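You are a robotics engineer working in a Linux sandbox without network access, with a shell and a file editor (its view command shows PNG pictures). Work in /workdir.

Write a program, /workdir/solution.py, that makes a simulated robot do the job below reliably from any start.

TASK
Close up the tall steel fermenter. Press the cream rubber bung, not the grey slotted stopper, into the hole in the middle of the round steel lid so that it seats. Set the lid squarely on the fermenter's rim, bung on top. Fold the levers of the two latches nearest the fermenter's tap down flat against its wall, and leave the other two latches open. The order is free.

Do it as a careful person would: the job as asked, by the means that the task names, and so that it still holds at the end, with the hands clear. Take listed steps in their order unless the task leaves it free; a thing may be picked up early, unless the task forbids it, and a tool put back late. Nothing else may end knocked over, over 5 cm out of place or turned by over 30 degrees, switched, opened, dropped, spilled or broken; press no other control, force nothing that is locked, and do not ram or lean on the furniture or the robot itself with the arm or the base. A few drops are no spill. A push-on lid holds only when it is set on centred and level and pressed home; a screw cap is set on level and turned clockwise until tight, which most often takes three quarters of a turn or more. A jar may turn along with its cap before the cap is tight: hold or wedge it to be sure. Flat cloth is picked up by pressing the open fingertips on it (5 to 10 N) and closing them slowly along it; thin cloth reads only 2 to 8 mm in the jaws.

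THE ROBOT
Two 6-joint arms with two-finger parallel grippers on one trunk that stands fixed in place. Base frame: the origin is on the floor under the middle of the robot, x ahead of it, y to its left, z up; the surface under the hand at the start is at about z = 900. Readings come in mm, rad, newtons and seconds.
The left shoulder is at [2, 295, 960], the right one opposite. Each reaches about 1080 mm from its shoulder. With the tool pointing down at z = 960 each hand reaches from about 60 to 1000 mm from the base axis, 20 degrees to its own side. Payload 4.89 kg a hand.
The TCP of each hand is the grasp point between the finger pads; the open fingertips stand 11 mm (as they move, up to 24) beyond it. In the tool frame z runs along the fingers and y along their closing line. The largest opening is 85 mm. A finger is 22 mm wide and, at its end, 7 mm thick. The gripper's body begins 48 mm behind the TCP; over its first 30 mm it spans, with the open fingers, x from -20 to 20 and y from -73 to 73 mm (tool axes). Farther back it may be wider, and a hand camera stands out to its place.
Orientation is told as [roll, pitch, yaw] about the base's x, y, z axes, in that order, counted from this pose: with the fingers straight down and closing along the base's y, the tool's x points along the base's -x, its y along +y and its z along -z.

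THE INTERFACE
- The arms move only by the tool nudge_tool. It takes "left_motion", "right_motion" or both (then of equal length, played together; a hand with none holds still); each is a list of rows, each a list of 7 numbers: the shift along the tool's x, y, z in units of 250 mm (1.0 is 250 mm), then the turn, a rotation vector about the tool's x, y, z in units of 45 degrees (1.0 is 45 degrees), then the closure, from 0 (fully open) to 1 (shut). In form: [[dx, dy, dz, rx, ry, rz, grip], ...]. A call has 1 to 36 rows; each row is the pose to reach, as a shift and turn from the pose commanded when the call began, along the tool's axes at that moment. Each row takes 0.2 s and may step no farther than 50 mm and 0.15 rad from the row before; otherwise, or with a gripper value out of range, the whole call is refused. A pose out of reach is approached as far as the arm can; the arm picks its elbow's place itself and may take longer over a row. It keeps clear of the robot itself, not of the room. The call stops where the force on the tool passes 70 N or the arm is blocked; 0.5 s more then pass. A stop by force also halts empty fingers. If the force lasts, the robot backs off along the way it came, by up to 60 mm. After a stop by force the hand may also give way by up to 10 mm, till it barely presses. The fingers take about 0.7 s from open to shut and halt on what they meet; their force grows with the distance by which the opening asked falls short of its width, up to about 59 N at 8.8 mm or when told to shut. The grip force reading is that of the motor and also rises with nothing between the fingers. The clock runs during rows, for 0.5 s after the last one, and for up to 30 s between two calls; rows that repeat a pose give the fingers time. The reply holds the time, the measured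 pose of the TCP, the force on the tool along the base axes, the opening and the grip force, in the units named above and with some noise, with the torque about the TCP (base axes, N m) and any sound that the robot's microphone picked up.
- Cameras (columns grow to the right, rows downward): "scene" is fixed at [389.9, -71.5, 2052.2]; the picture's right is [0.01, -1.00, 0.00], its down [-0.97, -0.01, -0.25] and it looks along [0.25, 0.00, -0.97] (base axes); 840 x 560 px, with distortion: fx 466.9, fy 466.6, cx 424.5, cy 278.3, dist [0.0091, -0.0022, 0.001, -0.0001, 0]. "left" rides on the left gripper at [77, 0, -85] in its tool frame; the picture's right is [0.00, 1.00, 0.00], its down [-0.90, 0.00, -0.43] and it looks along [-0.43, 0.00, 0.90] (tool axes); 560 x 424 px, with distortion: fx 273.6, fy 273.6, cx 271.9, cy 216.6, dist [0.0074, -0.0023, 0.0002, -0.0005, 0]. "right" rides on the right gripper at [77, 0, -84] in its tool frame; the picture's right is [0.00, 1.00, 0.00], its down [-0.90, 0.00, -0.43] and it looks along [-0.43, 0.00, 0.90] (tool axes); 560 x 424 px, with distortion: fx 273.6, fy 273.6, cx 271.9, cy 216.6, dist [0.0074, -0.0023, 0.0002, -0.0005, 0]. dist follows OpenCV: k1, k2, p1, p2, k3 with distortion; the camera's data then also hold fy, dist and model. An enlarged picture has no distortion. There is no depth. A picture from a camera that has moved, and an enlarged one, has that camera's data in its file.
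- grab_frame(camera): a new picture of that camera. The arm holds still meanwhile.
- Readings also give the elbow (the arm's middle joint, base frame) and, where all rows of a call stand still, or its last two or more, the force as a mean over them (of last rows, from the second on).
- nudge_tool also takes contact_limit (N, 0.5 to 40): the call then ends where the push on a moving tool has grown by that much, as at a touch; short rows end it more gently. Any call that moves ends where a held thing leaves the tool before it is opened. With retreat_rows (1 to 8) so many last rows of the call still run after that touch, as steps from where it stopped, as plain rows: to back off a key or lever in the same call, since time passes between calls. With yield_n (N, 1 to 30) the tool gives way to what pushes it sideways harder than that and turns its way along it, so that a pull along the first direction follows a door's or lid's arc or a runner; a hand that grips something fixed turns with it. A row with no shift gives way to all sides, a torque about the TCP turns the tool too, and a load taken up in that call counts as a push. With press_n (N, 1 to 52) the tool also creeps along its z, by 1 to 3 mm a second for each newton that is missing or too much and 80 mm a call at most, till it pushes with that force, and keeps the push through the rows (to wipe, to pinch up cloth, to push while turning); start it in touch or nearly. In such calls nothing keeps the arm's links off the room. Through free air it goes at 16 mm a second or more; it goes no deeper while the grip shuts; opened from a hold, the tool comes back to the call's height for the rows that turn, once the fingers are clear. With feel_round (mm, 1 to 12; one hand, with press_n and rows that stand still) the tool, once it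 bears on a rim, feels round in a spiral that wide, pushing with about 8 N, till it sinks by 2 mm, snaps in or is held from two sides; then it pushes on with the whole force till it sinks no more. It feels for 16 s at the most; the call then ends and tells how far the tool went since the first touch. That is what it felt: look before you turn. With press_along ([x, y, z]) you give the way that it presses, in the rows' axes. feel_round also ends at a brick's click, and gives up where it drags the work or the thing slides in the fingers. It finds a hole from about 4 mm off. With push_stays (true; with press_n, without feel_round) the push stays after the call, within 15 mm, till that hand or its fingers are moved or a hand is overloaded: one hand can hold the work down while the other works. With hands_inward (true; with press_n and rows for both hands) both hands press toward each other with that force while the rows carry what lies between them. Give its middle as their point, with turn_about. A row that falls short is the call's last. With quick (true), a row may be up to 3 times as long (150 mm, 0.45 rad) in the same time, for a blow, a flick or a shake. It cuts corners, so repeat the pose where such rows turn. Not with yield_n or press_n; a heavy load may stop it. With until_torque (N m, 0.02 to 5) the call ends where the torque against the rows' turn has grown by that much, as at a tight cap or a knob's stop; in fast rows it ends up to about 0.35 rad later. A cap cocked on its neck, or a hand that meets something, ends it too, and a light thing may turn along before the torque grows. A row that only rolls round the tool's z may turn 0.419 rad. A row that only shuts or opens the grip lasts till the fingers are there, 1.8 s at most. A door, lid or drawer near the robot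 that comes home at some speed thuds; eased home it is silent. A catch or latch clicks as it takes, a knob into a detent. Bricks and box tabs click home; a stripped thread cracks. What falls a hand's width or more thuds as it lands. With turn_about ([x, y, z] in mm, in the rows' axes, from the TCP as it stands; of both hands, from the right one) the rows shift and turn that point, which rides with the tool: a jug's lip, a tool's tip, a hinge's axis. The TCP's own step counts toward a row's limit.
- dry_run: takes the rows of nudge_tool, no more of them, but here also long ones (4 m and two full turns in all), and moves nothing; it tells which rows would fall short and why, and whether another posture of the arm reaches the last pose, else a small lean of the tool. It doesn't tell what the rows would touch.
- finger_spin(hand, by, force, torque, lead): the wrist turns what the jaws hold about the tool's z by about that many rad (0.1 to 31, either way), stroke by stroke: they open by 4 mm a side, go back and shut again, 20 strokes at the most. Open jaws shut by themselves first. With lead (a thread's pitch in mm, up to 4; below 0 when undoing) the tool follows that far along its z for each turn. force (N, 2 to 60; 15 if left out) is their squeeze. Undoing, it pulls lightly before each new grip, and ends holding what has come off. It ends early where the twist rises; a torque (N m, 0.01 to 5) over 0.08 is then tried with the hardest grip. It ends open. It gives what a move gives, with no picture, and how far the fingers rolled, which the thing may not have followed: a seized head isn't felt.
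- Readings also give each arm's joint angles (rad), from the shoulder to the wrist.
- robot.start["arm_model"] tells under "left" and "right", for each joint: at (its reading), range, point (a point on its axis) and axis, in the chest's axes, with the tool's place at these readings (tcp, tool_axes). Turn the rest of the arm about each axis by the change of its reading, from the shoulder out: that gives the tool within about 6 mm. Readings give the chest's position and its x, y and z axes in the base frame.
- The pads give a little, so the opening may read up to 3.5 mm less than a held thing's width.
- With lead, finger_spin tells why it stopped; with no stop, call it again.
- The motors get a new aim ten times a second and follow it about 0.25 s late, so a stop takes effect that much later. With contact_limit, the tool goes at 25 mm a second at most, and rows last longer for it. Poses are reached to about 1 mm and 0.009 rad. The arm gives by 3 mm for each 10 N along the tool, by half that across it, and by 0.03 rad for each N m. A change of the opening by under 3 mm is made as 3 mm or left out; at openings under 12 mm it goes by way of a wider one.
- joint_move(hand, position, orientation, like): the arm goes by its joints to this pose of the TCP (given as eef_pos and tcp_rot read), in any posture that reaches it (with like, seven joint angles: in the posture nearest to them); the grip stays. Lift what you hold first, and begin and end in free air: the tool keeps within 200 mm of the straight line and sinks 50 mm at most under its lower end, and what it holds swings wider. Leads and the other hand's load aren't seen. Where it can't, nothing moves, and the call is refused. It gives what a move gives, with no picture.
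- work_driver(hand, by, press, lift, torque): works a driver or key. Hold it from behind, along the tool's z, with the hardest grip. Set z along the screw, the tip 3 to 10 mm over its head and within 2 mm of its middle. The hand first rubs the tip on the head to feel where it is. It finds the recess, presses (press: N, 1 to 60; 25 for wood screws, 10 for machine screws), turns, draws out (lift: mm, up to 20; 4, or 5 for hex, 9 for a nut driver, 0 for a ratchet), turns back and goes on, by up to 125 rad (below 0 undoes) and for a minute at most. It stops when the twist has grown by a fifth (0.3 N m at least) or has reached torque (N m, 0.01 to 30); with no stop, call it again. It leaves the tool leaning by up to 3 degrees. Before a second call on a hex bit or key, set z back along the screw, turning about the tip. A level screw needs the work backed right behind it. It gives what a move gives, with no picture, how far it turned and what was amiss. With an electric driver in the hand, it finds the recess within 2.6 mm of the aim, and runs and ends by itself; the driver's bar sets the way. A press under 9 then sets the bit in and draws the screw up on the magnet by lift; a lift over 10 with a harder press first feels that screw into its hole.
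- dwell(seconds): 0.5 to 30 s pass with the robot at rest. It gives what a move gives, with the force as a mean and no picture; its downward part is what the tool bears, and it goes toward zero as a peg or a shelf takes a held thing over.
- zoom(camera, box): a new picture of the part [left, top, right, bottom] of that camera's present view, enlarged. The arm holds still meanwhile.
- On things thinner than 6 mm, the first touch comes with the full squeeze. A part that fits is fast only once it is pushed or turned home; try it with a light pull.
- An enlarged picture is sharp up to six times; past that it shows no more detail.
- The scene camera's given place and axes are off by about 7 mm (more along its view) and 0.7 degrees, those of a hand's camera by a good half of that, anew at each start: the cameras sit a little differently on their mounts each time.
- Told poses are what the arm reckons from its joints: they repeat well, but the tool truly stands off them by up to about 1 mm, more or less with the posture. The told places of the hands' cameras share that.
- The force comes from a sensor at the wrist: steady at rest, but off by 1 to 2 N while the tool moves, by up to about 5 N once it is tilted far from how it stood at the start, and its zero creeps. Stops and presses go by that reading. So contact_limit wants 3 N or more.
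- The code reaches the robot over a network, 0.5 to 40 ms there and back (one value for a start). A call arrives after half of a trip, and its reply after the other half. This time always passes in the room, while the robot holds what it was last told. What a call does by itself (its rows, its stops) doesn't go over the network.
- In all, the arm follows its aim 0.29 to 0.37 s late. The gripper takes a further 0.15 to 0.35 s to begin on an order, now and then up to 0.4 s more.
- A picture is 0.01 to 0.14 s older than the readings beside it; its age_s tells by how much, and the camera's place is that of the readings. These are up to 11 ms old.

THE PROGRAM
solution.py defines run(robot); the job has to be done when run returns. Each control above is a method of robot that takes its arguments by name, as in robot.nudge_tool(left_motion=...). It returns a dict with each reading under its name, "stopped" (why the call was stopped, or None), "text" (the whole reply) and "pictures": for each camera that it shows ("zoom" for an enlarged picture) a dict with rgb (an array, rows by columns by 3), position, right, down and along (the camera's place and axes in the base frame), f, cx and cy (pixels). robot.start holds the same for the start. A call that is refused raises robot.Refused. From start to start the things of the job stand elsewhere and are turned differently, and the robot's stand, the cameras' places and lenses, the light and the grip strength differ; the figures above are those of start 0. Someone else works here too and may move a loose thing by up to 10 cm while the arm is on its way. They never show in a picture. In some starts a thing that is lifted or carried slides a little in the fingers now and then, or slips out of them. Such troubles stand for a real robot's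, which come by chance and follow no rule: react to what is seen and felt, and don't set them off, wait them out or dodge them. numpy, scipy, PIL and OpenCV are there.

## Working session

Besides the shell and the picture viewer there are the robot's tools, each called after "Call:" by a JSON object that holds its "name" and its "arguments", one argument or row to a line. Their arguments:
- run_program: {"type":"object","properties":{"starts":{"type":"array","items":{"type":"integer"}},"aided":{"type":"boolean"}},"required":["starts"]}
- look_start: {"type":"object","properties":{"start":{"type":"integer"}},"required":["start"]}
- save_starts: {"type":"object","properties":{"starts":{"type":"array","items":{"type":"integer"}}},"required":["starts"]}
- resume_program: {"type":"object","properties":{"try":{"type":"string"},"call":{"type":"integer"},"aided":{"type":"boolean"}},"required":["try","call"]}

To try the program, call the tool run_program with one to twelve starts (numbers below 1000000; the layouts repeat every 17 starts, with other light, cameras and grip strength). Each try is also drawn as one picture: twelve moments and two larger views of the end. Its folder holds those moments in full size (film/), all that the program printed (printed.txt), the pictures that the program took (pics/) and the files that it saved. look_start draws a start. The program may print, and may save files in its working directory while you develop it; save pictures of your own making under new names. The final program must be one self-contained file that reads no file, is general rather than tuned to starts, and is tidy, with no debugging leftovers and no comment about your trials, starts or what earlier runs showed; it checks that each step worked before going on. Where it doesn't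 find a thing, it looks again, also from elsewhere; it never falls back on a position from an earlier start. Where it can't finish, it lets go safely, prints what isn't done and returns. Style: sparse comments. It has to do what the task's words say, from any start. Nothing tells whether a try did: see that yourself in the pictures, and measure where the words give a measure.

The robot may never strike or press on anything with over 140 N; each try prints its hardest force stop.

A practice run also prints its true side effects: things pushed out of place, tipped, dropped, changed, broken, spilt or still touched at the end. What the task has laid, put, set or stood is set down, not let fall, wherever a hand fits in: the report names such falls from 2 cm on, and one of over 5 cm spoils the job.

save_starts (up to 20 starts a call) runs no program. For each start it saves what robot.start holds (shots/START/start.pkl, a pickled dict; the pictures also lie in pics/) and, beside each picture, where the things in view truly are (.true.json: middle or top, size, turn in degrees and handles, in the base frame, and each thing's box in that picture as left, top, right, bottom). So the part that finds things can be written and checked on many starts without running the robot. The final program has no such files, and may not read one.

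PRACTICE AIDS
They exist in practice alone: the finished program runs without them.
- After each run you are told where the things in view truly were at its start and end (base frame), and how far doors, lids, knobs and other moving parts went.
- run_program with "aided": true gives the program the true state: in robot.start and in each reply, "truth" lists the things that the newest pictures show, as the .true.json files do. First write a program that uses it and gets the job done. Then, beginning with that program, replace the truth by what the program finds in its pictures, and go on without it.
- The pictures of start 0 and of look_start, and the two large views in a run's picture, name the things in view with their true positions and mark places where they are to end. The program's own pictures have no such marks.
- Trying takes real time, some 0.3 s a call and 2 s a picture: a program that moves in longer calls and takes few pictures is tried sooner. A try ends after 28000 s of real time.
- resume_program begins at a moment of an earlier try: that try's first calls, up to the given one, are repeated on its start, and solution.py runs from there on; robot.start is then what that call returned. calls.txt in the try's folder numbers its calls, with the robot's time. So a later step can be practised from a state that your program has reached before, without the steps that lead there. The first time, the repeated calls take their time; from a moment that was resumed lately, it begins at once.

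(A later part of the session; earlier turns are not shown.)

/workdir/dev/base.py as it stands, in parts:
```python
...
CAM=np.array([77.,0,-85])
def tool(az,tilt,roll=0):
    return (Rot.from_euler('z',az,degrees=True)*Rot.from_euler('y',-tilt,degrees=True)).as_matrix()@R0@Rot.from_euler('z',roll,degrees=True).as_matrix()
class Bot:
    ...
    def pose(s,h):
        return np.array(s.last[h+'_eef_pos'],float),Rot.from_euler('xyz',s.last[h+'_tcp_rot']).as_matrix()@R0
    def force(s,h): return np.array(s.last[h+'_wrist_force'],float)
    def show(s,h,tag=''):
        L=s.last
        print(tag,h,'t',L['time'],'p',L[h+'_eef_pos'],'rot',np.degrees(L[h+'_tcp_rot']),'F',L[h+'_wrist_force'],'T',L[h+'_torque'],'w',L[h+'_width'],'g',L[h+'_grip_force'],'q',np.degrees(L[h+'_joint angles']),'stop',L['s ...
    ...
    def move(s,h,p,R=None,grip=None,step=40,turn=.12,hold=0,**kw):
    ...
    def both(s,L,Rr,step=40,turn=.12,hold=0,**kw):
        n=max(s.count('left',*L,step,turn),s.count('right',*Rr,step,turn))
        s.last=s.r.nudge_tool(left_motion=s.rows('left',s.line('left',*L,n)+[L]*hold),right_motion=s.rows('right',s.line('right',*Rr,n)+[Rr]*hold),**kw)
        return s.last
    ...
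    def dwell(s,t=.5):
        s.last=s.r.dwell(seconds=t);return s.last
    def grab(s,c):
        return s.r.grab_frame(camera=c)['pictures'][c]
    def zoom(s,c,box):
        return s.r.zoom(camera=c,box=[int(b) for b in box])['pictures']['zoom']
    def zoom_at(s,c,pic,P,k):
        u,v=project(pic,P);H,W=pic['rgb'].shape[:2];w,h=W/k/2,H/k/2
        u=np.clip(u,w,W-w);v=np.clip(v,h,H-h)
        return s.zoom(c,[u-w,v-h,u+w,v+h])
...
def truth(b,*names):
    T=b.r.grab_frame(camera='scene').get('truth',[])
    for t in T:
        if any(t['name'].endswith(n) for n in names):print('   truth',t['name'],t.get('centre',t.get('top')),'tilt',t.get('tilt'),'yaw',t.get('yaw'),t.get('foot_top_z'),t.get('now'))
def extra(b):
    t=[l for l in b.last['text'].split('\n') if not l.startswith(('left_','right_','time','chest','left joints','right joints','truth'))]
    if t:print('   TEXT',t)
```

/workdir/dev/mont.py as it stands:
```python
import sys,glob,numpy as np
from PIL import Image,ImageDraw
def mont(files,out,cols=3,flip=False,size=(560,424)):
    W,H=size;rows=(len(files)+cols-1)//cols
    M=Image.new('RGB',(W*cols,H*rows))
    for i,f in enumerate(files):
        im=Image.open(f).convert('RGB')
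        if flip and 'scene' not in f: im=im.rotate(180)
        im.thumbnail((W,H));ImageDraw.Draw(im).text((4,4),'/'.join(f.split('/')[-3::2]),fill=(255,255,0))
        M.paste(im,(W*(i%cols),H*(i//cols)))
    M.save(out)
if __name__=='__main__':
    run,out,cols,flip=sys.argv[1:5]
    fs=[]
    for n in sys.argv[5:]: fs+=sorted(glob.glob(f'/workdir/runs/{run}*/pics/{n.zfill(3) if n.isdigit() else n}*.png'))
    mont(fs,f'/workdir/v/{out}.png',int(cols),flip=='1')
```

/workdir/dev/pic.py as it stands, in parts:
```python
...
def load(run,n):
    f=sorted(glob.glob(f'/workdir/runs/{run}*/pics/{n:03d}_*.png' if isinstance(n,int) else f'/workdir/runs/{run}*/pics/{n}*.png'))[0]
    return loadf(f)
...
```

Call:
{"name": "resume_program", "arguments": {
  "try": "004_start0",
  "call": 48,
  "aided": true
}}

```text
start 0: the program ran to its end; ended at 110 s after 37 calls; force stops 0; side effects: none; picture: runs/005_start0/film.png
truly, at the start (base frame, mm): fermenter lid middle [474.0, -51.0, 915.0], turned -90.0 degrees; fermenter rim top [867.0, -63.0, 1217.0], turned -90.0 degrees; front right lid latch middle [779.0, -191.0, 1188.0], turned to 100.0 degrees (shut 0.0, open 100.0); front left lid latch middle [739.0, 25.0, 1188.0], turned to 100.0 degrees (shut 0.0, open 100.0); front left latch bail middle [731.0, 31.0, 1227.0], turned to -118.0 degrees (shut 0.0, open -118.0); drilled bung middle [500.0, 130.0, 912.0], turned -90.0 degrees
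truly, at the end (base frame, mm): fermenter lid middle [867.0, -62.0, 1227.0], turned -141.0 degrees; fermenter rim top [867.0, -63.0, 1217.0], turned -90.0 degrees; front right lid latch middle [779.0, -191.0, 1188.0], turned to 100.0 degrees (shut 0.0, open 100.0); front left lid latch middle [739.0, 25.0, 1188.0], turned to 100.0 degrees (shut 0.0, open 100.0); front left latch bail middle [731.0, 31.0, 1227.0], turned to -118.0 degrees (shut 0.0, open -118.0); front right latch bail middle [773.0, -199.0, 1227.0], turned to -118.0 degrees (shut 0.0, open -118.0); pint glass middle [690.0, 180.0, 975.0], turned -90.0 degrees; fermenter valve lever middle [713.0, -69.0, 1019.0], turned to 0.0 degrees (shut 0.0, open 90.0); drilled bung middle [867.0, -62.0, 1242.0], turned -141.0 degrees; back left lid latch middle [955.0, 65.0, 1188.0], turned to 100.0 degrees (shut 0.0, open 100.0); back left latch bail middle [961.0, 73.0, 1227.0], turned to -118.0 degrees (shut 0.0, open -118.0); airlock middle [675.0, 332.0, 915.0], turned -99.0 degrees; fermenter middle [838.0, -73.0, 1058.0], turned -71.0 degrees; cool box lid middle [850.0, 539.0, 1125.0], turned to -0.0 degrees (shut 0.0, open 105.0)
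truly, parts that move: front right lid latch turns from 0 (shut) to 100 (open) degrees: 100 at the start, 100 to 100 on the way, 100 at the end; front left lid latch turns from 0 (shut) to 100 (open) degrees: 100 at the start, 100 to 100 on the way, 100 at the end; front left latch bail turns from 0 (shut) to -118 (open) degrees: -118 at the start, -118 to -118 on the way, -118 at the end; fermenter valve lever turns from 0 (shut) to 90 (open) degrees: 0 at the start, 0 to 0 on the way, 0 at the end; front right latch bail turns from 0 (shut) to -118 (open) degrees: -118 at the start, -118 to -118 on the way, -118 at the end; back right latch bail turns from 0 (shut) to -118 (open) degrees: -118 at the start, -118 to -118 on the way, -118 at the end; back left latch bail turns from 0 (shut) to -118 (open) degrees: -118 at the start, -118 to -118 on the way, -118 at the end; back right lid latch turns from 0 (shut) to 100 (open) degrees: 100 at the start, 100 to 100 on the way, 100 at the end
5, -0.52] w 35.6 g 58.8 q [  8.  -14.6   0.   97.1 111.8  47.2 -50.3] stop None
   truth fermenter lid [473.0, -51.0, 1276.0] tilt 0 yaw -90.0 [1260.0, 1292.0] None
   truth drilled bung [473.0, -51.0, 1291.0] tilt 0 yaw -90.0 [1279.0, 1304.0] None
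over right t 93.3 p [856.9, -65.9, 1312.7] rot [ -0.1 -50.1  19.9] F [-1.2, -0.5, -4.6] T [0.02, -0.01, -0.04] w 35.6 g 58.5 q [ 13.8  31.7   0.   47.9 129.6  85.4  -3.9] stop None
   truth fermenter lid [867.0, -62.0, 1272.0] tilt 0 yaw -140.0 [1257.0, 1288.0] None
   truth drilled bung [867.0, -62.0, 1288.0] tilt 0 yaw -140.0 [1275.0, 1300.0] None
over right t 100.0 p [857.3, -65.8, 1277.8] rot [ -0.1 -50.   20.4] F [-1.4, -0.5, -4.3] T [0.01, 0.0, -0.04] w 35.6 g 58.7 q [ 13.7  31.    0.   54.2 135.   84.9  -4.3] stop None
   truth fermenter lid [867.0, -62.0, 1237.0] tilt 0 yaw -140.0 [1221.0, 1254.0] None
   truth drilled bung [867.0, -62.0, 1253.0] tilt 0 yaw -140.0 [1240.0, 1265.0] None
   truth cool box lid [850.0, 539.0, 1125.0] tilt None yaw None None -0.0
touch right t 102.5 p [856.5, -65.4, 1267.5] rot [  0.5 -50.1  19.5] F [-1.6, -0.2, -2.6] T [0.18, -0.02, -0.04] w 35.6 g 58.8 q [ 13.8  30.8   0.   56.1 136.8  85.1  -3.7] stop stopped in row 10 (right hand): the force on the tool changed by as much as was asked; the commanded pose now lies on the row's line, as far along as the tool got
   TEXT ["stopped in row 10 (right hand): the force on the tool changed by as much as was asked; the commanded pose now lies on the row's line, as far along as the tool got"]
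 right t 103.5 p [856.6, -65.4, 1267.7] rot [  0.4 -50.   19.7] F [-1.6, -0.2, -2.8] T [0.18, 0.05, 0.0] w 35.6 g 58.9 q [ 13.8  30.8   0.   56.  136.7  85.1  -3.8] stop None
lid top z [ 866.4  -62.6 1243. ]
   truth fermenter lid [867.0, -62.0, 1227.0] tilt 0 yaw -141.0 [1211.0, 1243.0] None
   truth drilled bung [867.0, -62.0, 1242.0] tilt 0 yaw -141.0 [1230.0, 1255.0] None
   truth cool box lid [850.0, 539.0, 1125.0] tilt None yaw None None -0.0
open right t 106.2 p [856.7, -65.4, 1267.4] rot [  0.4 -50.   19.6] F [-1.2, -0.3, 0.0] T [0.01, -0.01, -0.04] w 60.5 g 0.0 q [ 13.8  30.9   0.   56.  136.7  85.1  -3.8] stop None
   truth fermenter lid [867.0, -62.0, 1227.0] tilt 0 yaw -141.0 [1211.0, 1242.0] None
   truth drilled bung [867.0, -62.0, 1242.0] tilt 0 yaw -141.0 [1229.0, 1254.0] None
   truth fermenter [838.0, -73.0, 1058.0] tilt 0 yaw -71.0 [900.0, 1217.0] None
   truth cool box lid [850.0, 539.0, 1125.0] tilt None yaw None None -0.0
```

```bash
cd /workdir; cut -c1-200 runs/005_start0/printed.txt | head -14; cd dev; python3 mont.py 005 a 3 1 '0[5-9]' 1; ls ../runs/005_start0/pics | grep png; tail -2 ../runs/005_start0/calls.txt
```

```text
above right t 75.0 p [471.4, -60.0, 993.5] rot [  0.3 -49.9  69.8] F [-4.8, 1.8, -0.7] T [-0.09, -0.4, -0.55] w 60.5 g 0.1 q [  8.2   1.9   0.  134.6 165.7  47.5 -50.1] stop None
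touch right t 78.9 p [471.8, -60.2, 951.4] rot [ -0.2 -50.1  70.2] F [-4.8, 2.0, -0.1] T [-0.08, -0.35, -0.52] w 60.5 g 0.3 q [  8.2   8.4   0.  137.2 175.1  47.5 -50.2] stop stopped in row 17 (right 
[471.3 -60.3 953.7]
at right t 80.0 p [470.4, -60.1, 955.5] rot [ -0.4 -50.1  70.3] F [-4.6, 1.7, -0.7] T [-0.07, -0.37, -0.53] w 60.5 g 0.0 q [  8.2   7.6   0.  137.1 174.3  47.6 -50.2] stop None
gripped right t 83.1 p [470.5, -60.3, 955.7] rot [ -0.4 -50.   70.2] F [-4.8, 1.8, -0.8] T [-0.06, -0.39, -0.6] w 35.6 g 58.9 q [  8.3   7.5   0.  137.1 174.4  47.7 -50. ] stop None
lifted right t 85.9 p [470.9, -60.9, 980.3] rot [  0.4 -49.7  69.7] F [-4.6, 1.7, -5.4] T [-0.1, -0.36, -0.53] w 35.6 g 58.5 q [  8.2   3.5   0.  135.4 167.9  47.6 -50.3] stop None
   truth fermenter lid [474.0, -51.0, 940.0] tilt 1 yaw -90.0 [923.0, 957.0] None
   truth drilled bung [474.0, -51.0, 955.0] tilt 1 yaw -90.0 [942.0, 968.0] None
up right t 89.0 p [469.5, -61.3, 1316.4] rot [  0.2 -50.2  69.9] F [-4.5, 1.8, -5.4] T [-0.09, -0.35, -0.52] w 35.6 g 58.8 q [  8.  -14.6   0.   97.1 111.8  47.2 -50.3] stop None
   truth fermenter lid [473.0, -51.0, 1276.0] tilt 0 yaw -90.0 [1260.0, 1292.0] None
   truth drilled bung [473.0, -51.0, 1291.0] tilt 0 yaw -90.0 [1279.0, 1304.0] None
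over right t 93.3 p [856.9, -65.9, 1312.7] rot [ -0.1 -50.1  19.9] F [-1.2, -0.5, -4.6] T [0.02, -0.01, -0.04] w 35.6 g 58.5 q [ 13.8  31.7   0.   47.9 129.6  85.4  -3.9] stop None
   truth fermenter lid [867.0, -62.0, 1272.0] tilt 0 yaw -140.0 [1257.0, 1288.0] None
   truth drilled bung [867.0, -62.0, 1288.0] tilt 0 yaw -140.0 [1275.0, 1300.0] None
070_left.png
071_zoom.png
074_zoom.png
078_left.png
079_right.png
080_scene.png
082_scene.png
084_scene.png
090_left.png
091_right.png
092_scene.png
095_left.png
096_zoom.png
097_scene.png
101_zoom.png
102_scene.png
84 107.3 s grab_frame
85 110.2 s nudge_tool
```

View /workdir/runs/005_start0/film.png

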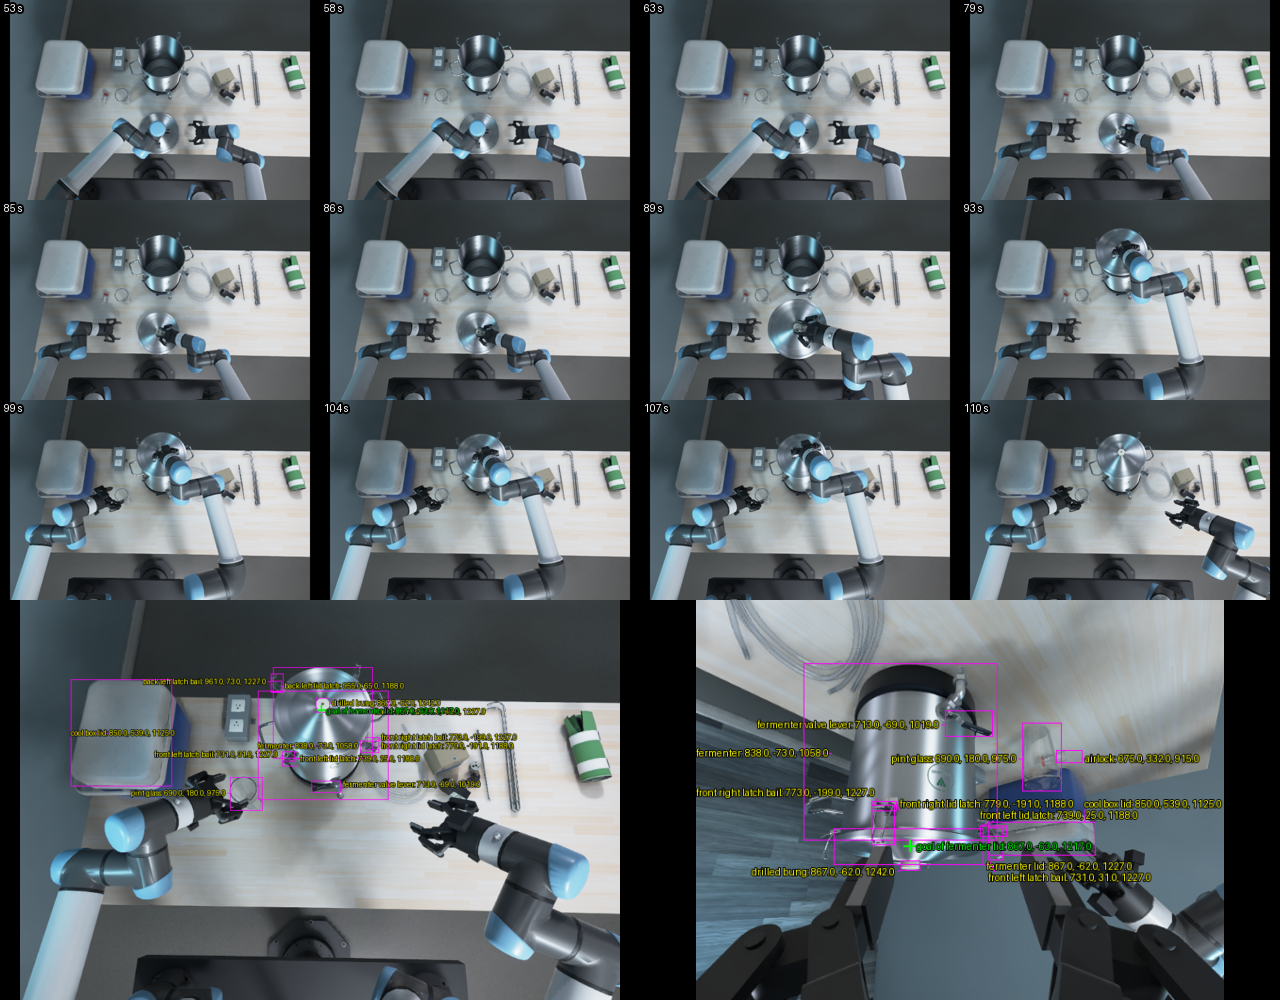

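```bash
cd /workdir/dev; cat > e5.py <<'EOF'
def run(robot):
    b=Bot(robot)
    F=np.array([867,-63,1217.])
    az=145.1;e=np.array([np.cos(np.radians(az)),np.sin(np.radians(az)),0]);up=np.array([0,0,1.])
    R=tool(az-180,45)
    piv=F+136.5*e-34*up
    def at(ang,rad): return piv+rad*(np.cos(np.radians(ang))*e+np.sin(np.radians(ang))*up)-R@np.array([-11.,0,24])
    b.move('right',[739-200*.574,25-200*.819,1185],tool(55,45))
    b.move('left',at(35,44)+40*e+20*up,R,grip=1,hold=3)
    b.move('left',at(35,44),R,step=10,hold=1);b.dwell();b.show('left','start');f0=b.force('left')
    pr=b.grab('right');b.zoom_at('right',pr,[739,25,1190],4)
    for a in (25,15,0,-15,-30,-45,-55,-65,-72,-78,-82,-85,-88):
        b.move('left',at(a,38),R,step=3,hold=2);df=b.force('left')-f0
        c=b.pose('left')[0]+b.pose('left')[1]@np.array([-11.,0,24])-piv
        z=robot.zoom(camera='right',box=[200,240,340,346]) if a in(0,-30,-55,-72,-82,-88) else robot.grab_frame(camera='scene')
        print(a,'F out,up',round(df@e,1),round(df[2],1),'corner',round(c@e,1),round(c[2],1),b.last['stopped'],[(t['name'][-9:],t.get('now'),t['centre']) for t in z['truth'] if t['name'] in('front left lid latch','fermenter','fermenter lid')]);extra(b)
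    b.move('left',at(-88,38)+40*e,R,step=10);extra(b)
    b.zoom_at('right',pr,[739,25,1190],4)
    truth(b,'lid','latch','fermenter')
EOF
cat base.py e5.py > ../solution.py
```

```text
(no output)
```

Call:
{"name": "resume_program", "arguments": {
  "try": "005_start0",
  "call": 85,
  "aided": true
}}

```text
start 0: the program ran to its end; ended at 139 s after 35 calls; force stops 0; side effects: none; picture: runs/006_start0/film.png
truly, at the start (base frame, mm): fermenter lid middle [474.0, -51.0, 915.0], turned -90.0 degrees; fermenter rim top [867.0, -63.0, 1217.0], turned -90.0 degrees; front right lid latch middle [779.0, -191.0, 1188.0], turned to 100.0 degrees (shut 0.0, open 100.0); front left lid latch middle [739.0, 25.0, 1188.0], turned to 100.0 degrees (shut 0.0, open 100.0); front left latch bail middle [731.0, 31.0, 1227.0], turned to -118.0 degrees (shut 0.0, open -118.0); drilled bung middle [500.0, 130.0, 912.0], turned -90.0 degrees
truly, at the end (base frame, mm): fermenter lid middle [868.0, -62.0, 1227.0], turned -141.0 degrees; fermenter rim top [868.0, -64.0, 1217.0], turned -90.0 degrees; front right lid latch middle [780.0, -191.0, 1188.0], turned to 99.8 degrees (shut 0.0, open 100.0); front left lid latch middle [755.0, 15.0, 1164.0], turned to -0.0 degrees (shut 0.0, open 100.0); front left latch bail middle [757.0, 13.0, 1217.0], turned to 0.0 degrees (shut 0.0, open -118.0); front right latch bail middle [774.0, -200.0, 1227.0], turned to -117.8 degrees (shut 0.0, open -118.0); fermenter valve lever middle [714.0, -69.0, 1019.0], turned to 0.0 degrees (shut 0.0, open 90.0); drilled bung middle [868.0, -62.0, 1242.0], turned -141.0 degrees; pint glass middle [690.0, 180.0, 975.0], turned -90.0 degrees; back left lid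 latch middle [957.0, 64.0, 1188.0], turned to 99.8 degrees (shut 0.0, open 100.0); back left latch bail middle [963.0, 72.0, 1227.0], turned to -117.8 degrees (shut 0.0, open -118.0); fermenter middle [840.0, -74.0, 1058.0], turned -71.0 degrees; back right lid latch middle [996.0, -152.0, 1188.0], turned to 99.8 degrees (shut 0.0, open 100.0); airlock cap middle [729.0, 324.0, 916.0], turned -99.0 degrees; airlock middle [675.0, 332.0, 915.0], turned -99.0 degrees; back right latch bail middle [1004.0, -158.0, 1227.0], turned to -117.8 degrees (shut 0.0, open -118.0)
truly, parts that move: front right lid latch turns from 0 (shut) to 100 (open) degrees: 100 at the start, 99.8 to 100 on the way, 99.8 at the end; front left lid latch turns from 0 (shut) to 100 (open) degrees: 100 at the start, -0 to 100 on the way, -0 at the end; front left latch bail turns from 0 (shut) to -118 (open) degrees: -118 at the start, -118 to 0 on the way, 0 at the end; fermenter valve lever turns from 0 (shut) to 90 (open) degrees: 0 at the start, 0 to 0 on the way, 0 at the end; front right latch bail turns from 0 (shut) to -118 (open) degrees: -118 at the start, -118 to -117.8 on the way, -117.8 at the end; back right latch bail turns from 0 (shut) to -118 (open) degrees: -118 at the start, -118 to -117.8 on the way, -117.8 at the end; back left latch bail turns from 0 (shut) to -118 (open) degrees: -118 at the start, -118 to -117.8 on the way, -117.8 at the end; back right lid latch turns from 0 (shut) to 100 (open) degrees: 100 at the start, 99.8 to 100 on the way, 99.8 at the end
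58.0])]
0 F out,up -0.4 -0.2 corner 37.9 0.0 None [('enter lid', None, [867.0, -62.0, 1227.0]), ('lid latch', 75.7, [739.0, 26.0, 1180.0]), ('fermenter', None, [838.0, -73.0, 1058.0])]
-15 F out,up -1.2 0.1 corner 36.3 -10.0 None [('enter lid', None, [867.0, -62.0, 1227.0]), ('lid latch', 63.0, [740.0, 25.0, 1176.0]), ('fermenter', None, [838.0, -73.0, 1058.0])]
-30 F out,up -0.2 -0.4 corner 33.6 -18.7 None [('enter lid', None, [867.0, -62.0, 1227.0]), ('lid latch', 51.7, [741.0, 24.0, 1172.0]), ('fermenter', None, [838.0, -73.0, 1058.0])]
-45 F out,up 0.1 -0.5 corner 26.3 -27.3 None [('enter lid', None, [867.0, -62.0, 1227.0]), ('lid latch', 36.9, [744.0, 22.0, 1168.0]), ('fermenter', None, [838.0, -73.0, 1058.0])]
-55 F out,up 0.4 -0.2 corner 22.3 -30.8 None [('enter lid', None, [867.0, -62.0, 1227.0]), ('lid latch', 29.7, [746.0, 21.0, 1167.0]), ('fermenter', None, [838.0, -73.0, 1058.0])]
-65 F out,up -0.3 -0.3 corner 15.6 -34.5 None [('enter lid', None, [867.0, -62.0, 1227.0]), ('lid latch', 0.1, [753.0, 16.0, 1164.0]), ('fermenter', None, [838.0, -73.0, 1058.0])]
   TEXT ['heard: click']
-72 F out,up -0.5 -0.5 corner 11.9 -36.2 None [('enter lid', None, [867.0, -62.0, 1227.0]), ('lid latch', 0.1, [753.0, 16.0, 1164.0]), ('fermenter', None, [838.0, -73.0, 1058.0])]
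-78 F out,up -0.4 -0.5 corner 8.0 -37.3 None [('enter lid', None, [867.0, -62.0, 1227.0]), ('lid latch', 0.1, [753.0, 16.0, 1164.0]), ('fermenter', None, [838.0, -73.0, 1058.0])]
-82 F out,up -0.3 -0.5 corner 5.7 -37.4 None [('enter lid', None, [867.0, -62.0, 1227.0]), ('lid latch', 0.1, [753.0, 16.0, 1164.0]), ('fermenter', None, [838.0, -73.0, 1058.0])]
-85 F out,up 3.7 -0.3 corner 4.4 -38.3 None [('enter lid', None, [867.0, -62.0, 1227.0]), ('lid latch', -0.0, [754.0, 16.0, 1164.0]), ('fermenter', None, [838.0, -73.0, 1058.0])]
-88 F out,up 7.8 0.0 corner 2.3 -37.4 None [('enter lid', None, [868.0, -62.0, 1227.0]), ('lid latch', -0.0, [755.0, 15.0, 1164.0]), ('fermenter', None, [840.0, -74.0, 1058.0])]
   truth fermenter lid [868.0, -62.0, 1227.0] tilt 0 yaw -141.0 [1211.0, 1242.0] None
   truth front right lid latch [780.0, -191.0, 1188.0] tilt None yaw None None 99.8
   truth front left lid latch [755.0, 15.0, 1164.0] tilt None yaw None None -0.0
   truth back left lid latch [957.0, 64.0, 1188.0] tilt None yaw None None 99.8
   truth fermenter [840.0, -74.0, 1058.0] tilt 0 yaw -71.0 [900.0, 1217.0] None
   truth back right lid latch [996.0, -152.0, 1188.0] tilt None yaw None None 99.8
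```

```bash
cd /workdir; cut -c1-200 runs/006_start0/printed.txt | head -4; cd dev; python3 mont.py 006 a 4 1 '1*zoom'
```

```text
start left t 116.7 p [705.2, 50.0, 1217.3] rot [ -0.1 -45.1 -34.8] F [2.2, -2.1, 0.4] T [0.2, 0.22, 0.1] w 0.0 g 44.9 q [ 14.8  13.1   0.   84.8 141.2  75.9 -14.4] stop None
25 F out,up 2.1 0.7 corner 35.0 17.1 None [('enter lid', None, [867.0, -62.0, 1227.0]), ('lid latch', 96.2, [739.0, 26.0, 1187.0]), ('fermenter', None, [838.0, -73.0, 1058.0])]
15 F out,up -1.0 -0.5 corner 36.1 9.1 None [('enter lid', None, [867.0, -62.0, 1227.0]), ('lid latch', 85.4, [739.0, 26.0, 1183.0]), ('fermenter', None, [838.0, -73.0, 1058.0])]
0 F out,up -0.4 -0.2 corner 37.9 0.0 None [('enter lid', None, [867.0, -62.0, 1227.0]), ('lid latch', 75.7, [739.0, 26.0, 1180.0]), ('fermenter', None, [838.0, -73.0, 1058.0])]
```

View /workdir/v/a.png

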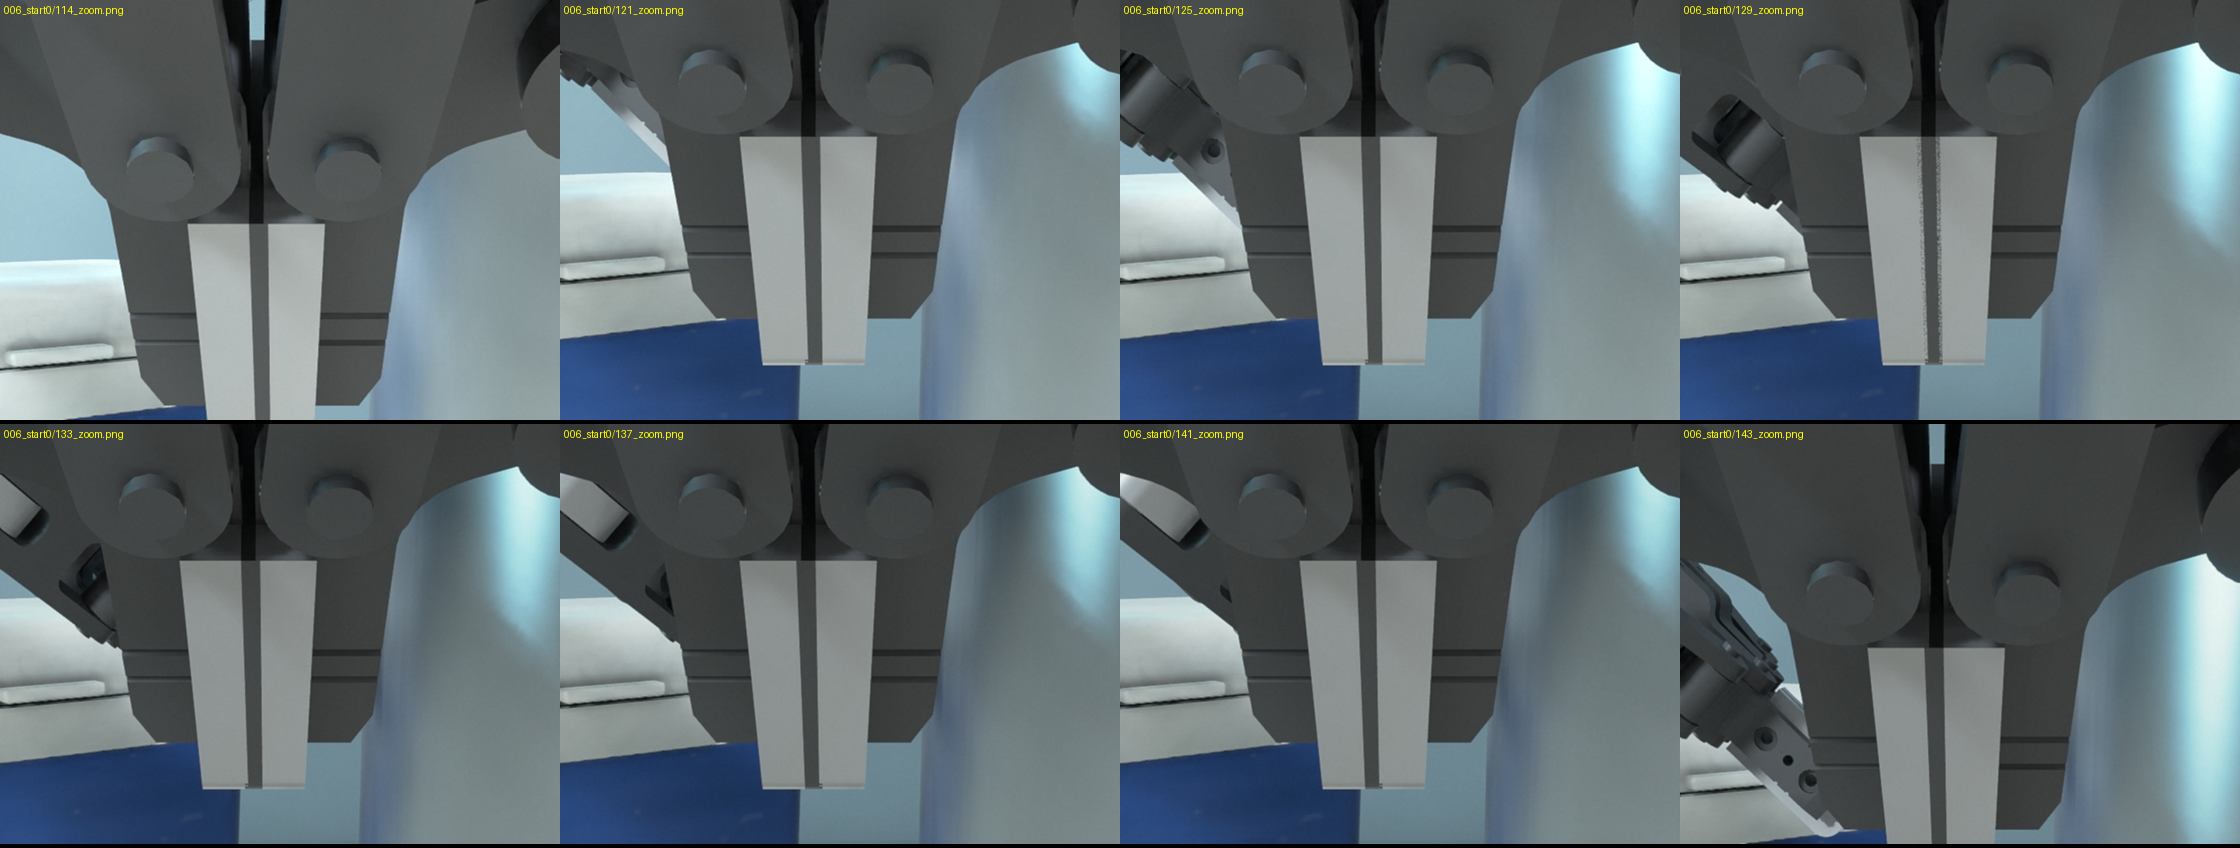

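```bash
cd /workdir/dev; sed -n 64,78p ../runs/005_start0/calls.txt; cat > e6.py <<'EOF'
def run(robot):
    b=Bot(robot);b.grip={'left':0.,'right':1.}
    p0,R=b.pose('right');R=tool(20,50)
    p0=np.array([856.9,-65.9,1277.8])
    def tr():
        T=robot.grab_frame(camera='left')['truth']
        return [(t['name'][-7:],t.get('centre',t.get('top')),t.get('tilt'),t.get('foot_top_z')) for t in T if t['name'] in('fermenter lid','fermenter')]
    for d in [(0,0),(2,0),(-2,0),(0,2),(0,-2),(0,-3.5),(0,3.5),(-3.5,0),(3.5,0),(0,-5),(-5,0),(0,-8),(-8,0)]:
        p=p0+[*d,0]
        b.move('right',p,R,step=10,hold=2);b.move('right',p,R,step=10,hold=2);f0=b.force('right');t0=np.array(b.last['right_torque']);s=b.pose('right')[0]-p0
        b.move('right',p-[0,0,20],R,step=2,contact_limit=8)
        b.dwell()
        print(d,s,'->',b.pose('right')[0]-p0,'F',b.force('right')-f0,'T',np.round(100*(b.last['right_torque']-t0)),tr());
        b.last=robot.nudge_tool(right_motion=[[0,0,0,0,0,0,1]]*8,press_n=10,press_along=[float(x) for x in b.pose('right')[1].T@[0,0,-1]])
        print('      press',b.pose('right')[0]-p0,'F',b.force('right')-f0,'T',np.round(100*(b.last['right_torque']-t0)),tr());extra(b)
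        b.move('right',b.pose('right')[0]*[1,1,0]+[0,0,p0[2]],R,step=5)
EOF
cat base.py e6.py > ../solution.py
```

```text
64 89.0 s nudge_tool
65 89.0 s grab_frame
66 93.3 s nudge_tool
67 93.3 s grab_frame
68 95.5 s nudge_tool
69 97.2 s nudge_tool
70 99.0 s nudge_tool
71 100.0 s dwell
72 100.0 s grab_frame
73 100.0 s grab_frame
74 100.1 s grab_frame
75 102.5 s nudge_tool
76 103.5 s dwell
77 103.5 s grab_frame
78 103.5 s zoom
```

Call:
{"name": "resume_program", "arguments": {
  "try": "005_start0",
  "call": 71,
  "aided": true
}}

```text
start 0: the program ran to its end; ended at 225 s after 104 calls; force stops 0; side effects: fermenter lid is still touched; bung is still touched; picture: runs/007_start0/film.png
truly, at the start (base frame, mm): fermenter lid middle [474.0, -51.0, 915.0], turned -90.0 degrees; fermenter rim top [867.0, -63.0, 1217.0], turned -90.0 degrees; front right lid latch middle [779.0, -191.0, 1188.0], turned to 100.0 degrees (shut 0.0, open 100.0); front left lid latch middle [739.0, 25.0, 1188.0], turned to 100.0 degrees (shut 0.0, open 100.0); front left latch bail middle [731.0, 31.0, 1227.0], turned to -118.0 degrees (shut 0.0, open -118.0); drilled bung middle [500.0, 130.0, 912.0], turned -90.0 degrees
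truly, at the end (base frame, mm): fermenter lid middle [859.0, -62.0, 1234.0], turned -138.0 degrees; front right lid latch middle [777.0, -192.0, 1187.0], turned to 98.7 degrees (shut 0.0, open 100.0); front left lid latch middle [740.0, 25.0, 1187.0], turned to 98.5 degrees (shut 0.0, open 100.0); drilled bung middle [859.0, -62.0, 1249.0], turned -138.0 degrees; front left latch bail middle [732.0, 31.0, 1227.0], turned to -116.2 degrees (shut 0.0, open -118.0); front right latch bail middle [771.0, -200.0, 1227.0], turned to -116.5 degrees (shut 0.0, open -118.0); back left latch bail middle [962.0, 70.0, 1227.0], turned to -115.9 degrees (shut 0.0, open -118.0); back right latch bail middle [1002.0, -160.0, 1227.0], turned to -116.2 degrees (shut 0.0, open -118.0); back left lid latch middle [957.0, 62.0, 1187.0], turned to 98.2 degrees (shut 0.0, open 100.0); back right lid latch middle [994.0, -155.0, 1187.0], turned to 98.5 degrees (shut 0.0, open 100.0); pint glass middle [690.0, 180.0, 975.0], turned -90.0 degrees; fermenter valve lever middle [713.0, -69.0, 1019.0], turned to 0.0 degrees (shut 0.0, open 90.0); fermenter middle [838.0, -75.0, 1058.0], turned -71.0 degrees; cool box lid middle [850.0, 539.0, 1125.0], turned to -0.0 degrees (shut 0.0, open 105.0); feed hose middle [834.0, -327.0, 913.0]; return hose middle [820.0, -321.0, 905.0]
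truly, parts that move: front right lid latch turns from 0 (shut) to 100 (open) degrees: 100 at the start, 98.7 to 100 on the way, 98.7 at the end; front left lid latch turns from 0 (shut) to 100 (open) degrees: 100 at the start, 98.5 to 100 on the way, 98.5 at the end; front left latch bail turns from 0 (shut) to -118 (open) degrees: -118 at the start, -118 to -116.2 on the way, -116.2 at the end; fermenter valve lever turns from 0 (shut) to 90 (open) degrees: 0 at the start, 0 to 0 on the way, 0 at the end; front right latch bail turns from 0 (shut) to -118 (open) degrees: -118 at the start, -118 to -116.5 on the way, -116.5 at the end; back right latch bail turns from 0 (shut) to -118 (open) degrees: -118 at the start, -118 to -116.2 on the way, -116.2 at the end; back left latch bail turns from 0 (shut) to -118 (open) degrees: -118 at the start, -118 to -115.9 on the way, -115.9 at the end; back right lid latch turns from 0 (shut) to 100 (open) degrees: 100 at the start, 98.5 to 100 on the way, 98.5 at the end
-74.0, 1058.0], 0, [900.0, 1217.0])]
      press [  0.1   3.2 -12.2] F [ 2.6  1.2 11.4] T [ -4. -12.  -4.] [('ter lid', [867.0, -59.0, 1227.0], 0, [1211.0, 1242.0]), ('rmenter', [838.0, -74.0, 1058.0], 0, [900.0, 1217.0])]
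(-3.5, 0) [-3.1 -0.4 -0.3] -> [ -4.    0.1 -12.2] F [-0.2  0.2  1.4] T [-15.   1.  -6.] [('ter lid', [863.0, -62.0, 1227.0], 0, [1211.0, 1242.0]), ('rmenter', [838.0, -75.0, 1058.0], 0, [900.0, 1217.0])]
      press [ -4.1   0.1 -12.3] F [1.7 0.8 9.5] T [-4. -3. -4.] [('ter lid', [863.0, -62.0, 1227.0], 0, [1211.0, 1242.0]), ('rmenter', [838.0, -75.0, 1058.0], 0, [900.0, 1217.0])]
(3.5, 0) [ 4.  -0.4 -0.5] -> [  3.4   0.  -12.3] F [ 0.1 -0.1  1.3] T [1. 6. 3.] [('ter lid', [870.0, -62.0, 1227.0], 0, [1211.0, 1242.0]), ('rmenter', [838.0, -75.0, 1058.0], 0, [900.0, 1217.0])]
      press [  3.3   0.  -12.4] F [ 2.9  0.7 11.4] T [2. 9. 4.] [('ter lid', [870.0, -62.0, 1227.0], 0, [1211.0, 1242.0]), ('rmenter', [838.0, -75.0, 1058.0], 0, [900.0, 1217.0])]
(0, -5) [-1.  -4.8  0. ] -> [ -0.1  -4.9 -12.1] F [-0.7 -0.7  1.1] T [ 4. -5.  7.] [('ter lid', [867.0, -67.0, 1227.0], 0, [1211.0, 1242.0]), ('rmenter', [838.0, -75.0, 1058.0], 0, [900.0, 1217.0])]
      press [ -1.2  -5.7 -12.2] F [2.5 0.  9.8] T [ 8. -3. 11.] [('ter lid', [866.0, -68.0, 1227.0], 0, [1211.0, 1242.0]), ('rmenter', [838.0, -75.0, 1058.0], 0, [900.0, 1217.0])]
(-5, 0) [-4.8  0.1 -0.4] -> [ -4.8   0.3 -12.2] F [ 1.4 -0.4  1.5] T [ 0. -2.  0.] [('ter lid', [862.0, -62.0, 1227.0], 0, [1211.0, 1242.0]), ('rmenter', [838.0, -75.0, 1058.0], 0, [900.0, 1217.0])]
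      press [ -4.9   0.3 -12.3] F [2.7 0.  9.8] T [3. 4. 5.] [('ter lid', [862.0, -62.0, 1227.0], 0, [1211.0, 1242.0]), ('rmenter', [838.0, -75.0, 1058.0], 0, [900.0, 1217.0])]
(0, -8) [ 0.1 -8.3  0.3] -> [  0.1  -7.9 -12.3] F [-0.8 -0.7  1.2] T [ 7. -6.  3.] [('ter lid', [867.0, -70.0, 1227.0], 0, [1211.0, 1242.0]), ('rmenter', [838.0, -75.0, 1058.0], 0, [900.0, 1217.0])]
      press [ -0.6  -8.1 -12.3] F [1.7 0.6 9.6] T [ -2. -21.  -4.] [('ter lid', [866.0, -70.0, 1227.0], 0, [1211.0, 1242.0]), ('rmenter', [838.0, -75.0, 1058.0], 0, [900.0, 1217.0])]
(-8, 0) [-7.8 -0.3  0.7] -> [-8.4  0.3 -8.7] F [0.3 0.5 2. ] T [-28. -11.  -7.] [('ter lid', [859.0, -62.0, 1230.0], 1, [1211.0, 1249.0]), ('rmenter', [838.0, -75.0, 1058.0], 0, [900.0, 1217.0])]
      press [-8.7  0.4 -9.3] F [ 3.3  1.2 10.9] T [-29. -14.  -7.] [('ter lid', [859.0, -62.0, 1230.0], 1, [1210.0, 1250.0]), ('rmenter', [838.0, -75.0, 1058.0], 0, [900.0, 1217.0])]
```

```bash
cd /workdir; cut -c1-260 runs/007_start0/printed.txt
```

```text
(0, 0) [ 0.3 -0.8  0.7] -> [  0.   -0.3 -10.2] F [-0.1  0.   1.5] T [20.  1.  6.] [('ter lid', [867.0, -63.0, 1227.0], 0, [1211.0, 1243.0]), ('rmenter', [838.0, -73.0, 1058.0], 0, [900.0, 1217.0])]
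      press [ -0.2  -0.4 -10.6] F [ 2.7  0.5 10.6] T [26.  7.  4.] [('ter lid', [867.0, -63.0, 1227.0], 0, [1211.0, 1242.0]), ('rmenter', [838.0, -73.0, 1058.0], 0, [900.0, 1217.0])]
(2, 0) [ 1.8 -0.1  0.2] -> [  1.7   0.  -10.7] F [-0.3  0.   0.4] T [-2.  2.  2.] [('ter lid', [869.0, -62.0, 1228.0], 0, [1212.0, 1244.0]), ('rmenter', [838.0, -74.0, 1058.0], 0, [900.0, 1217.0])]
      press [  1.1   0.3 -12.1] F [1.4 0.  8.7] T [  6. -14.   6.] [('ter lid', [869.0, -62.0, 1227.0], 0, [1211.0, 1242.0]), ('rmenter', [838.0, -74.0, 1058.0], 0, [900.0, 1217.0])]
(-2, 0) [-1.6  0.4  0.3] -> [ -2.3  -0.3 -12.2] F [-0.5 -0.4  1.4] T [ 2. -2.  4.] [('ter lid', [865.0, -63.0, 1227.0], 0, [1211.0, 1242.0]), ('rmenter', [838.0, -74.0, 1058.0], 0, [900.0, 1217.0])]
      press [ -2.3  -0.3 -12.2] F [2.1 0.7 9.8] T [ 3. -2.  4.] [('ter lid', [865.0, -62.0, 1227.0], 0, [1211.0, 1242.0]), ('rmenter', [838.0, -74.0, 1058.0], 0, [900.0, 1217.0])]
(0, 2) [0.3 1.8 0. ] -> [ -0.9   2.1 -12. ] F [ 0.5 -0.2  2.4] T [ 8. -9. -4.] [('ter lid', [866.0, -60.0, 1227.0], 0, [1211.0, 1242.0]), ('rmenter', [838.0, -74.0, 1058.0], 0, [900.0, 1217.0])]
      press [ -1.1   2.1 -12.1] F [ 2.6  0.6 10.7] T [ 7.  1. -2.] [('ter lid', [866.0, -60.0, 1227.0], 0, [1211.0, 1242.0]), ('rmenter', [838.0, -74.0, 1058.0], 0, [900.0, 1217.0])]
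(0, -2) [ 0.5 -1.7  0.2] -> [ -0.4  -2.3 -12.1] F [0.1 0.  1.4] T [-1.  1.  3.] [('ter lid', [867.0, -64.0, 1227.0], 0, [1211.0, 1242.0]), ('rmenter', [838.0, -74.0, 1058.0], 0, [900.0, 1217.0])]
      press [ -0.5  -2.3 -12.2] F [ 2.5  0.7 10.2] T [ 3. -5.  3.] [('ter lid', [867.0, -64.0, 1227.0], 0, [1211.0, 1242.0]), ('rmenter', [838.0, -74.0, 1058.0], 0, [900.0, 1217.0])]
(0, -3.5) [ 0.  -3.9 -0.4] -> [ -0.2  -3.5 -12.2] F [-0.1  0.   1.5] T [-1.  4.  2.] [('ter lid', [867.0, -66.0, 1227.0], 0, [1211.0, 1242.0]), ('rmenter', [838.0, -74.0, 1058.0], 0, [900.0, 1217.0])]
      press [ -0.3  -3.5 -12.3] F [ 2.4  0.9 10.1] T [14. -3. -2.] [('ter lid', [867.0, -66.0, 1227.0], 0, [1211.0, 1242.0]), ('rmenter', [838.0, -74.0, 1058.0], 0, [900.0, 1217.0])]
(0, 3.5) [0.1 3.7 0.1] -> [  0.1   3.2 -12.1] F [0.1 0.1 0.7] T [0. 2. 0.] [('ter lid', [867.0, -59.0, 1227.0], 0, [1211.0, 1242.0]), ('rmenter', [838.0, -74.0, 1058.0], 0, [900.0, 1217.0])]
      press [  0.1   3.2 -12.2] F [ 2.6  1.2 11.4] T [ -4. -12.  -4.] [('ter lid', [867.0, -59.0, 1227.0], 0, [1211.0, 1242.0]), ('rmenter', [838.0, -74.0, 1058.0], 0, [900.0, 1217.0])]
(-3.5, 0) [-3.1 -0.4 -0.3] -> [ -4.    0.1 -12.2] F [-0.2  0.2  1.4] T [-15.   1.  -6.] [('ter lid', [863.0, -62.0, 1227.0], 0, [1211.0, 1242.0]), ('rmenter', [838.0, -75.0, 1058.0], 0, [900.0, 1217.0])]
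      press [ -4.1   0.1 -12.3] F [1.7 0.8 9.5] T [-4. -3. -4.] [('ter lid', [863.0, -62.0, 1227.0], 0, [1211.0, 1242.0]), ('rmenter', [838.0, -75.0, 1058.0], 0, [900.0, 1217.0])]
(3.5, 0) [ 4.  -0.4 -0.5] -> [  3.4   0.  -12.3] F [ 0.1 -0.1  1.3] T [1. 6. 3.] [('ter lid', [870.0, -62.0, 1227.0], 0, [1211.0, 1242.0]), ('rmenter', [838.0, -75.0, 1058.0], 0, [900.0, 1217.0])]
      press [  3.3   0.  -12.4] F [ 2.9  0.7 11.4] T [2. 9. 4.] [('ter lid', [870.0, -62.0, 1227.0], 0, [1211.0, 1242.0]), ('rmenter', [838.0, -75.0, 1058.0], 0, [900.0, 1217.0])]
(0, -5) [-1.  -4.8  0. ] -> [ -0.1  -4.9 -12.1] F [-0.7 -0.7  1.1] T [ 4. -5.  7.] [('ter lid', [867.0, -67.0, 1227.0], 0, [1211.0, 1242.0]), ('rmenter', [838.0, -75.0, 1058.0], 0, [900.0, 1217.0])]
      press [ -1.2  -5.7 -12.2] F [2.5 0.  9.8] T [ 8. -3. 11.] [('ter lid', [866.0, -68.0, 1227.0], 0, [1211.0, 1242.0]), ('rmenter', [838.0, -75.0, 1058.0], 0, [900.0, 1217.0])]
(-5, 0) [-4.8  0.1 -0.4] -> [ -4.8   0.3 -12.2] F [ 1.4 -0.4  1.5] T [ 0. -2.  0.] [('ter lid', [862.0, -62.0, 1227.0], 0, [1211.0, 1242.0]), ('rmenter', [838.0, -75.0, 1058.0], 0, [900.0, 1217.0])]
      press [ -4.9   0.3 -12.3] F [2.7 0.  9.8] T [3. 4. 5.] [('ter lid', [862.0, -62.0, 1227.0], 0, [1211.0, 1242.0]), ('rmenter', [838.0, -75.0, 1058.0], 0, [900.0, 1217.0])]
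(0, -8) [ 0.1 -8.3  0.3] -> [  0.1  -7.9 -12.3] F [-0.8 -0.7  1.2] T [ 7. -6.  3.] [('ter lid', [867.0, -70.0, 1227.0], 0, [1211.0, 1242.0]), ('rmenter', [838.0, -75.0, 1058.0], 0, [900.0, 1217.0])]
      press [ -0.6  -8.1 -12.3] F [1.7 0.6 9.6] T [ -2. -21.  -4.] [('ter lid', [866.0, -70.0, 1227.0], 0, [1211.0, 1242.0]), ('rmenter', [838.0, -75.0, 1058.0], 0, [900.0, 1217.0])]
(-8, 0) [-7.8 -0.3  0.7] -> [-8.4  0.3 -8.7] F [0.3 0.5 2. ] T [-28. -11.  -7.] [('ter lid', [859.0, -62.0, 1230.0], 1, [1211.0, 1249.0]), ('rmenter', [838.0, -75.0, 1058.0], 0, [900.0, 1217.0])]
      press [-8.7  0.4 -9.3] F [ 3.3  1.2 10.9] T [-29. -14.  -7.] [('ter lid', [859.0, -62.0, 1230.0], 1, [1210.0, 1250.0]), ('rmenter', [838.0, -75.0, 1058.0], 0, [900.0, 1217.0])]
```

```bash
cd /workdir/dev; python3 - <<'EOF'
import json
# true places per layout for development only
T={}
for s in range(17):
    th={t['name']:t for t in json.load(open(f'/workdir/shots/{s}/pics/000_scene.true.json'))['things']}
    F=th['fermenter rim']['top'];T[s]=dict(F=F,L=th['fermenter lid']['centre'][:2]+[931],B=[F[0]-367,F[1]+193,925])
json.dump(T,open('T.json','w'))
EOF
cat > e7.py <<'EOF'
def aim(P,az,tilt,dist):
    R=tool(az,tilt);d=R@np.array([-.43,0,.903])
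    return np.array(P,float)-dist*d-R@CAM,R
def run(robot):
    b=Bot(robot)
    th={t['name']:t for t in robot.start['truth']}
    F=np.array(th['fermenter rim']['top']);L=np.array(th['fermenter lid']['centre'][:2]+[931.]);B=F+[-367,193,0];B[2]=925
    b.both((np.array([300,430,1300.]),tool(0,0)),(np.array([300,-430,1300.]),tool(0,0)),hold=1);b.show('left');b.show('right')
    s=b.grab('scene');b.zoom_at('scene',s,F-[30,0,60],s['f']/200 and 2.2*467/s['f']);b.zoom_at('scene',s,B,6);b.grab('right')
    for az,tilt,d in [(0,0,380),(-70,0,190),(40,0,190),(-30,35,190),(0,-20,200)]:
        b.move('left',*aim(B,az,tilt,d),hold=2);b.show('left')
        p=b.grab('left');b.zoom_at('left',p,B,4)
    b.move('left',L+[0,0,80],tool(0,0),hold=2)
    p=b.grab('left');b.zoom_at('left',p,L,3)
    b.move('left',[450,200,1380],tool(-20,0))
    b.move('left',[F[0]-230,F[1]+110,1380],tool(-25,5),hold=2);b.show('left');b.grab('left')
    b.move('left',[300,430,1300.],tool(0,0))
    b.move('right',[F[0]-230,F[1]-110,1380],tool(25,5),hold=2);b.show('right');b.grab('right')
    b.move('right',[600,-800,1300],tool(-60,20),hold=2);b.show('right');b.grab('right')
EOF
cat base.py e7.py > ../solution.py
```

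```text
(no output)
```

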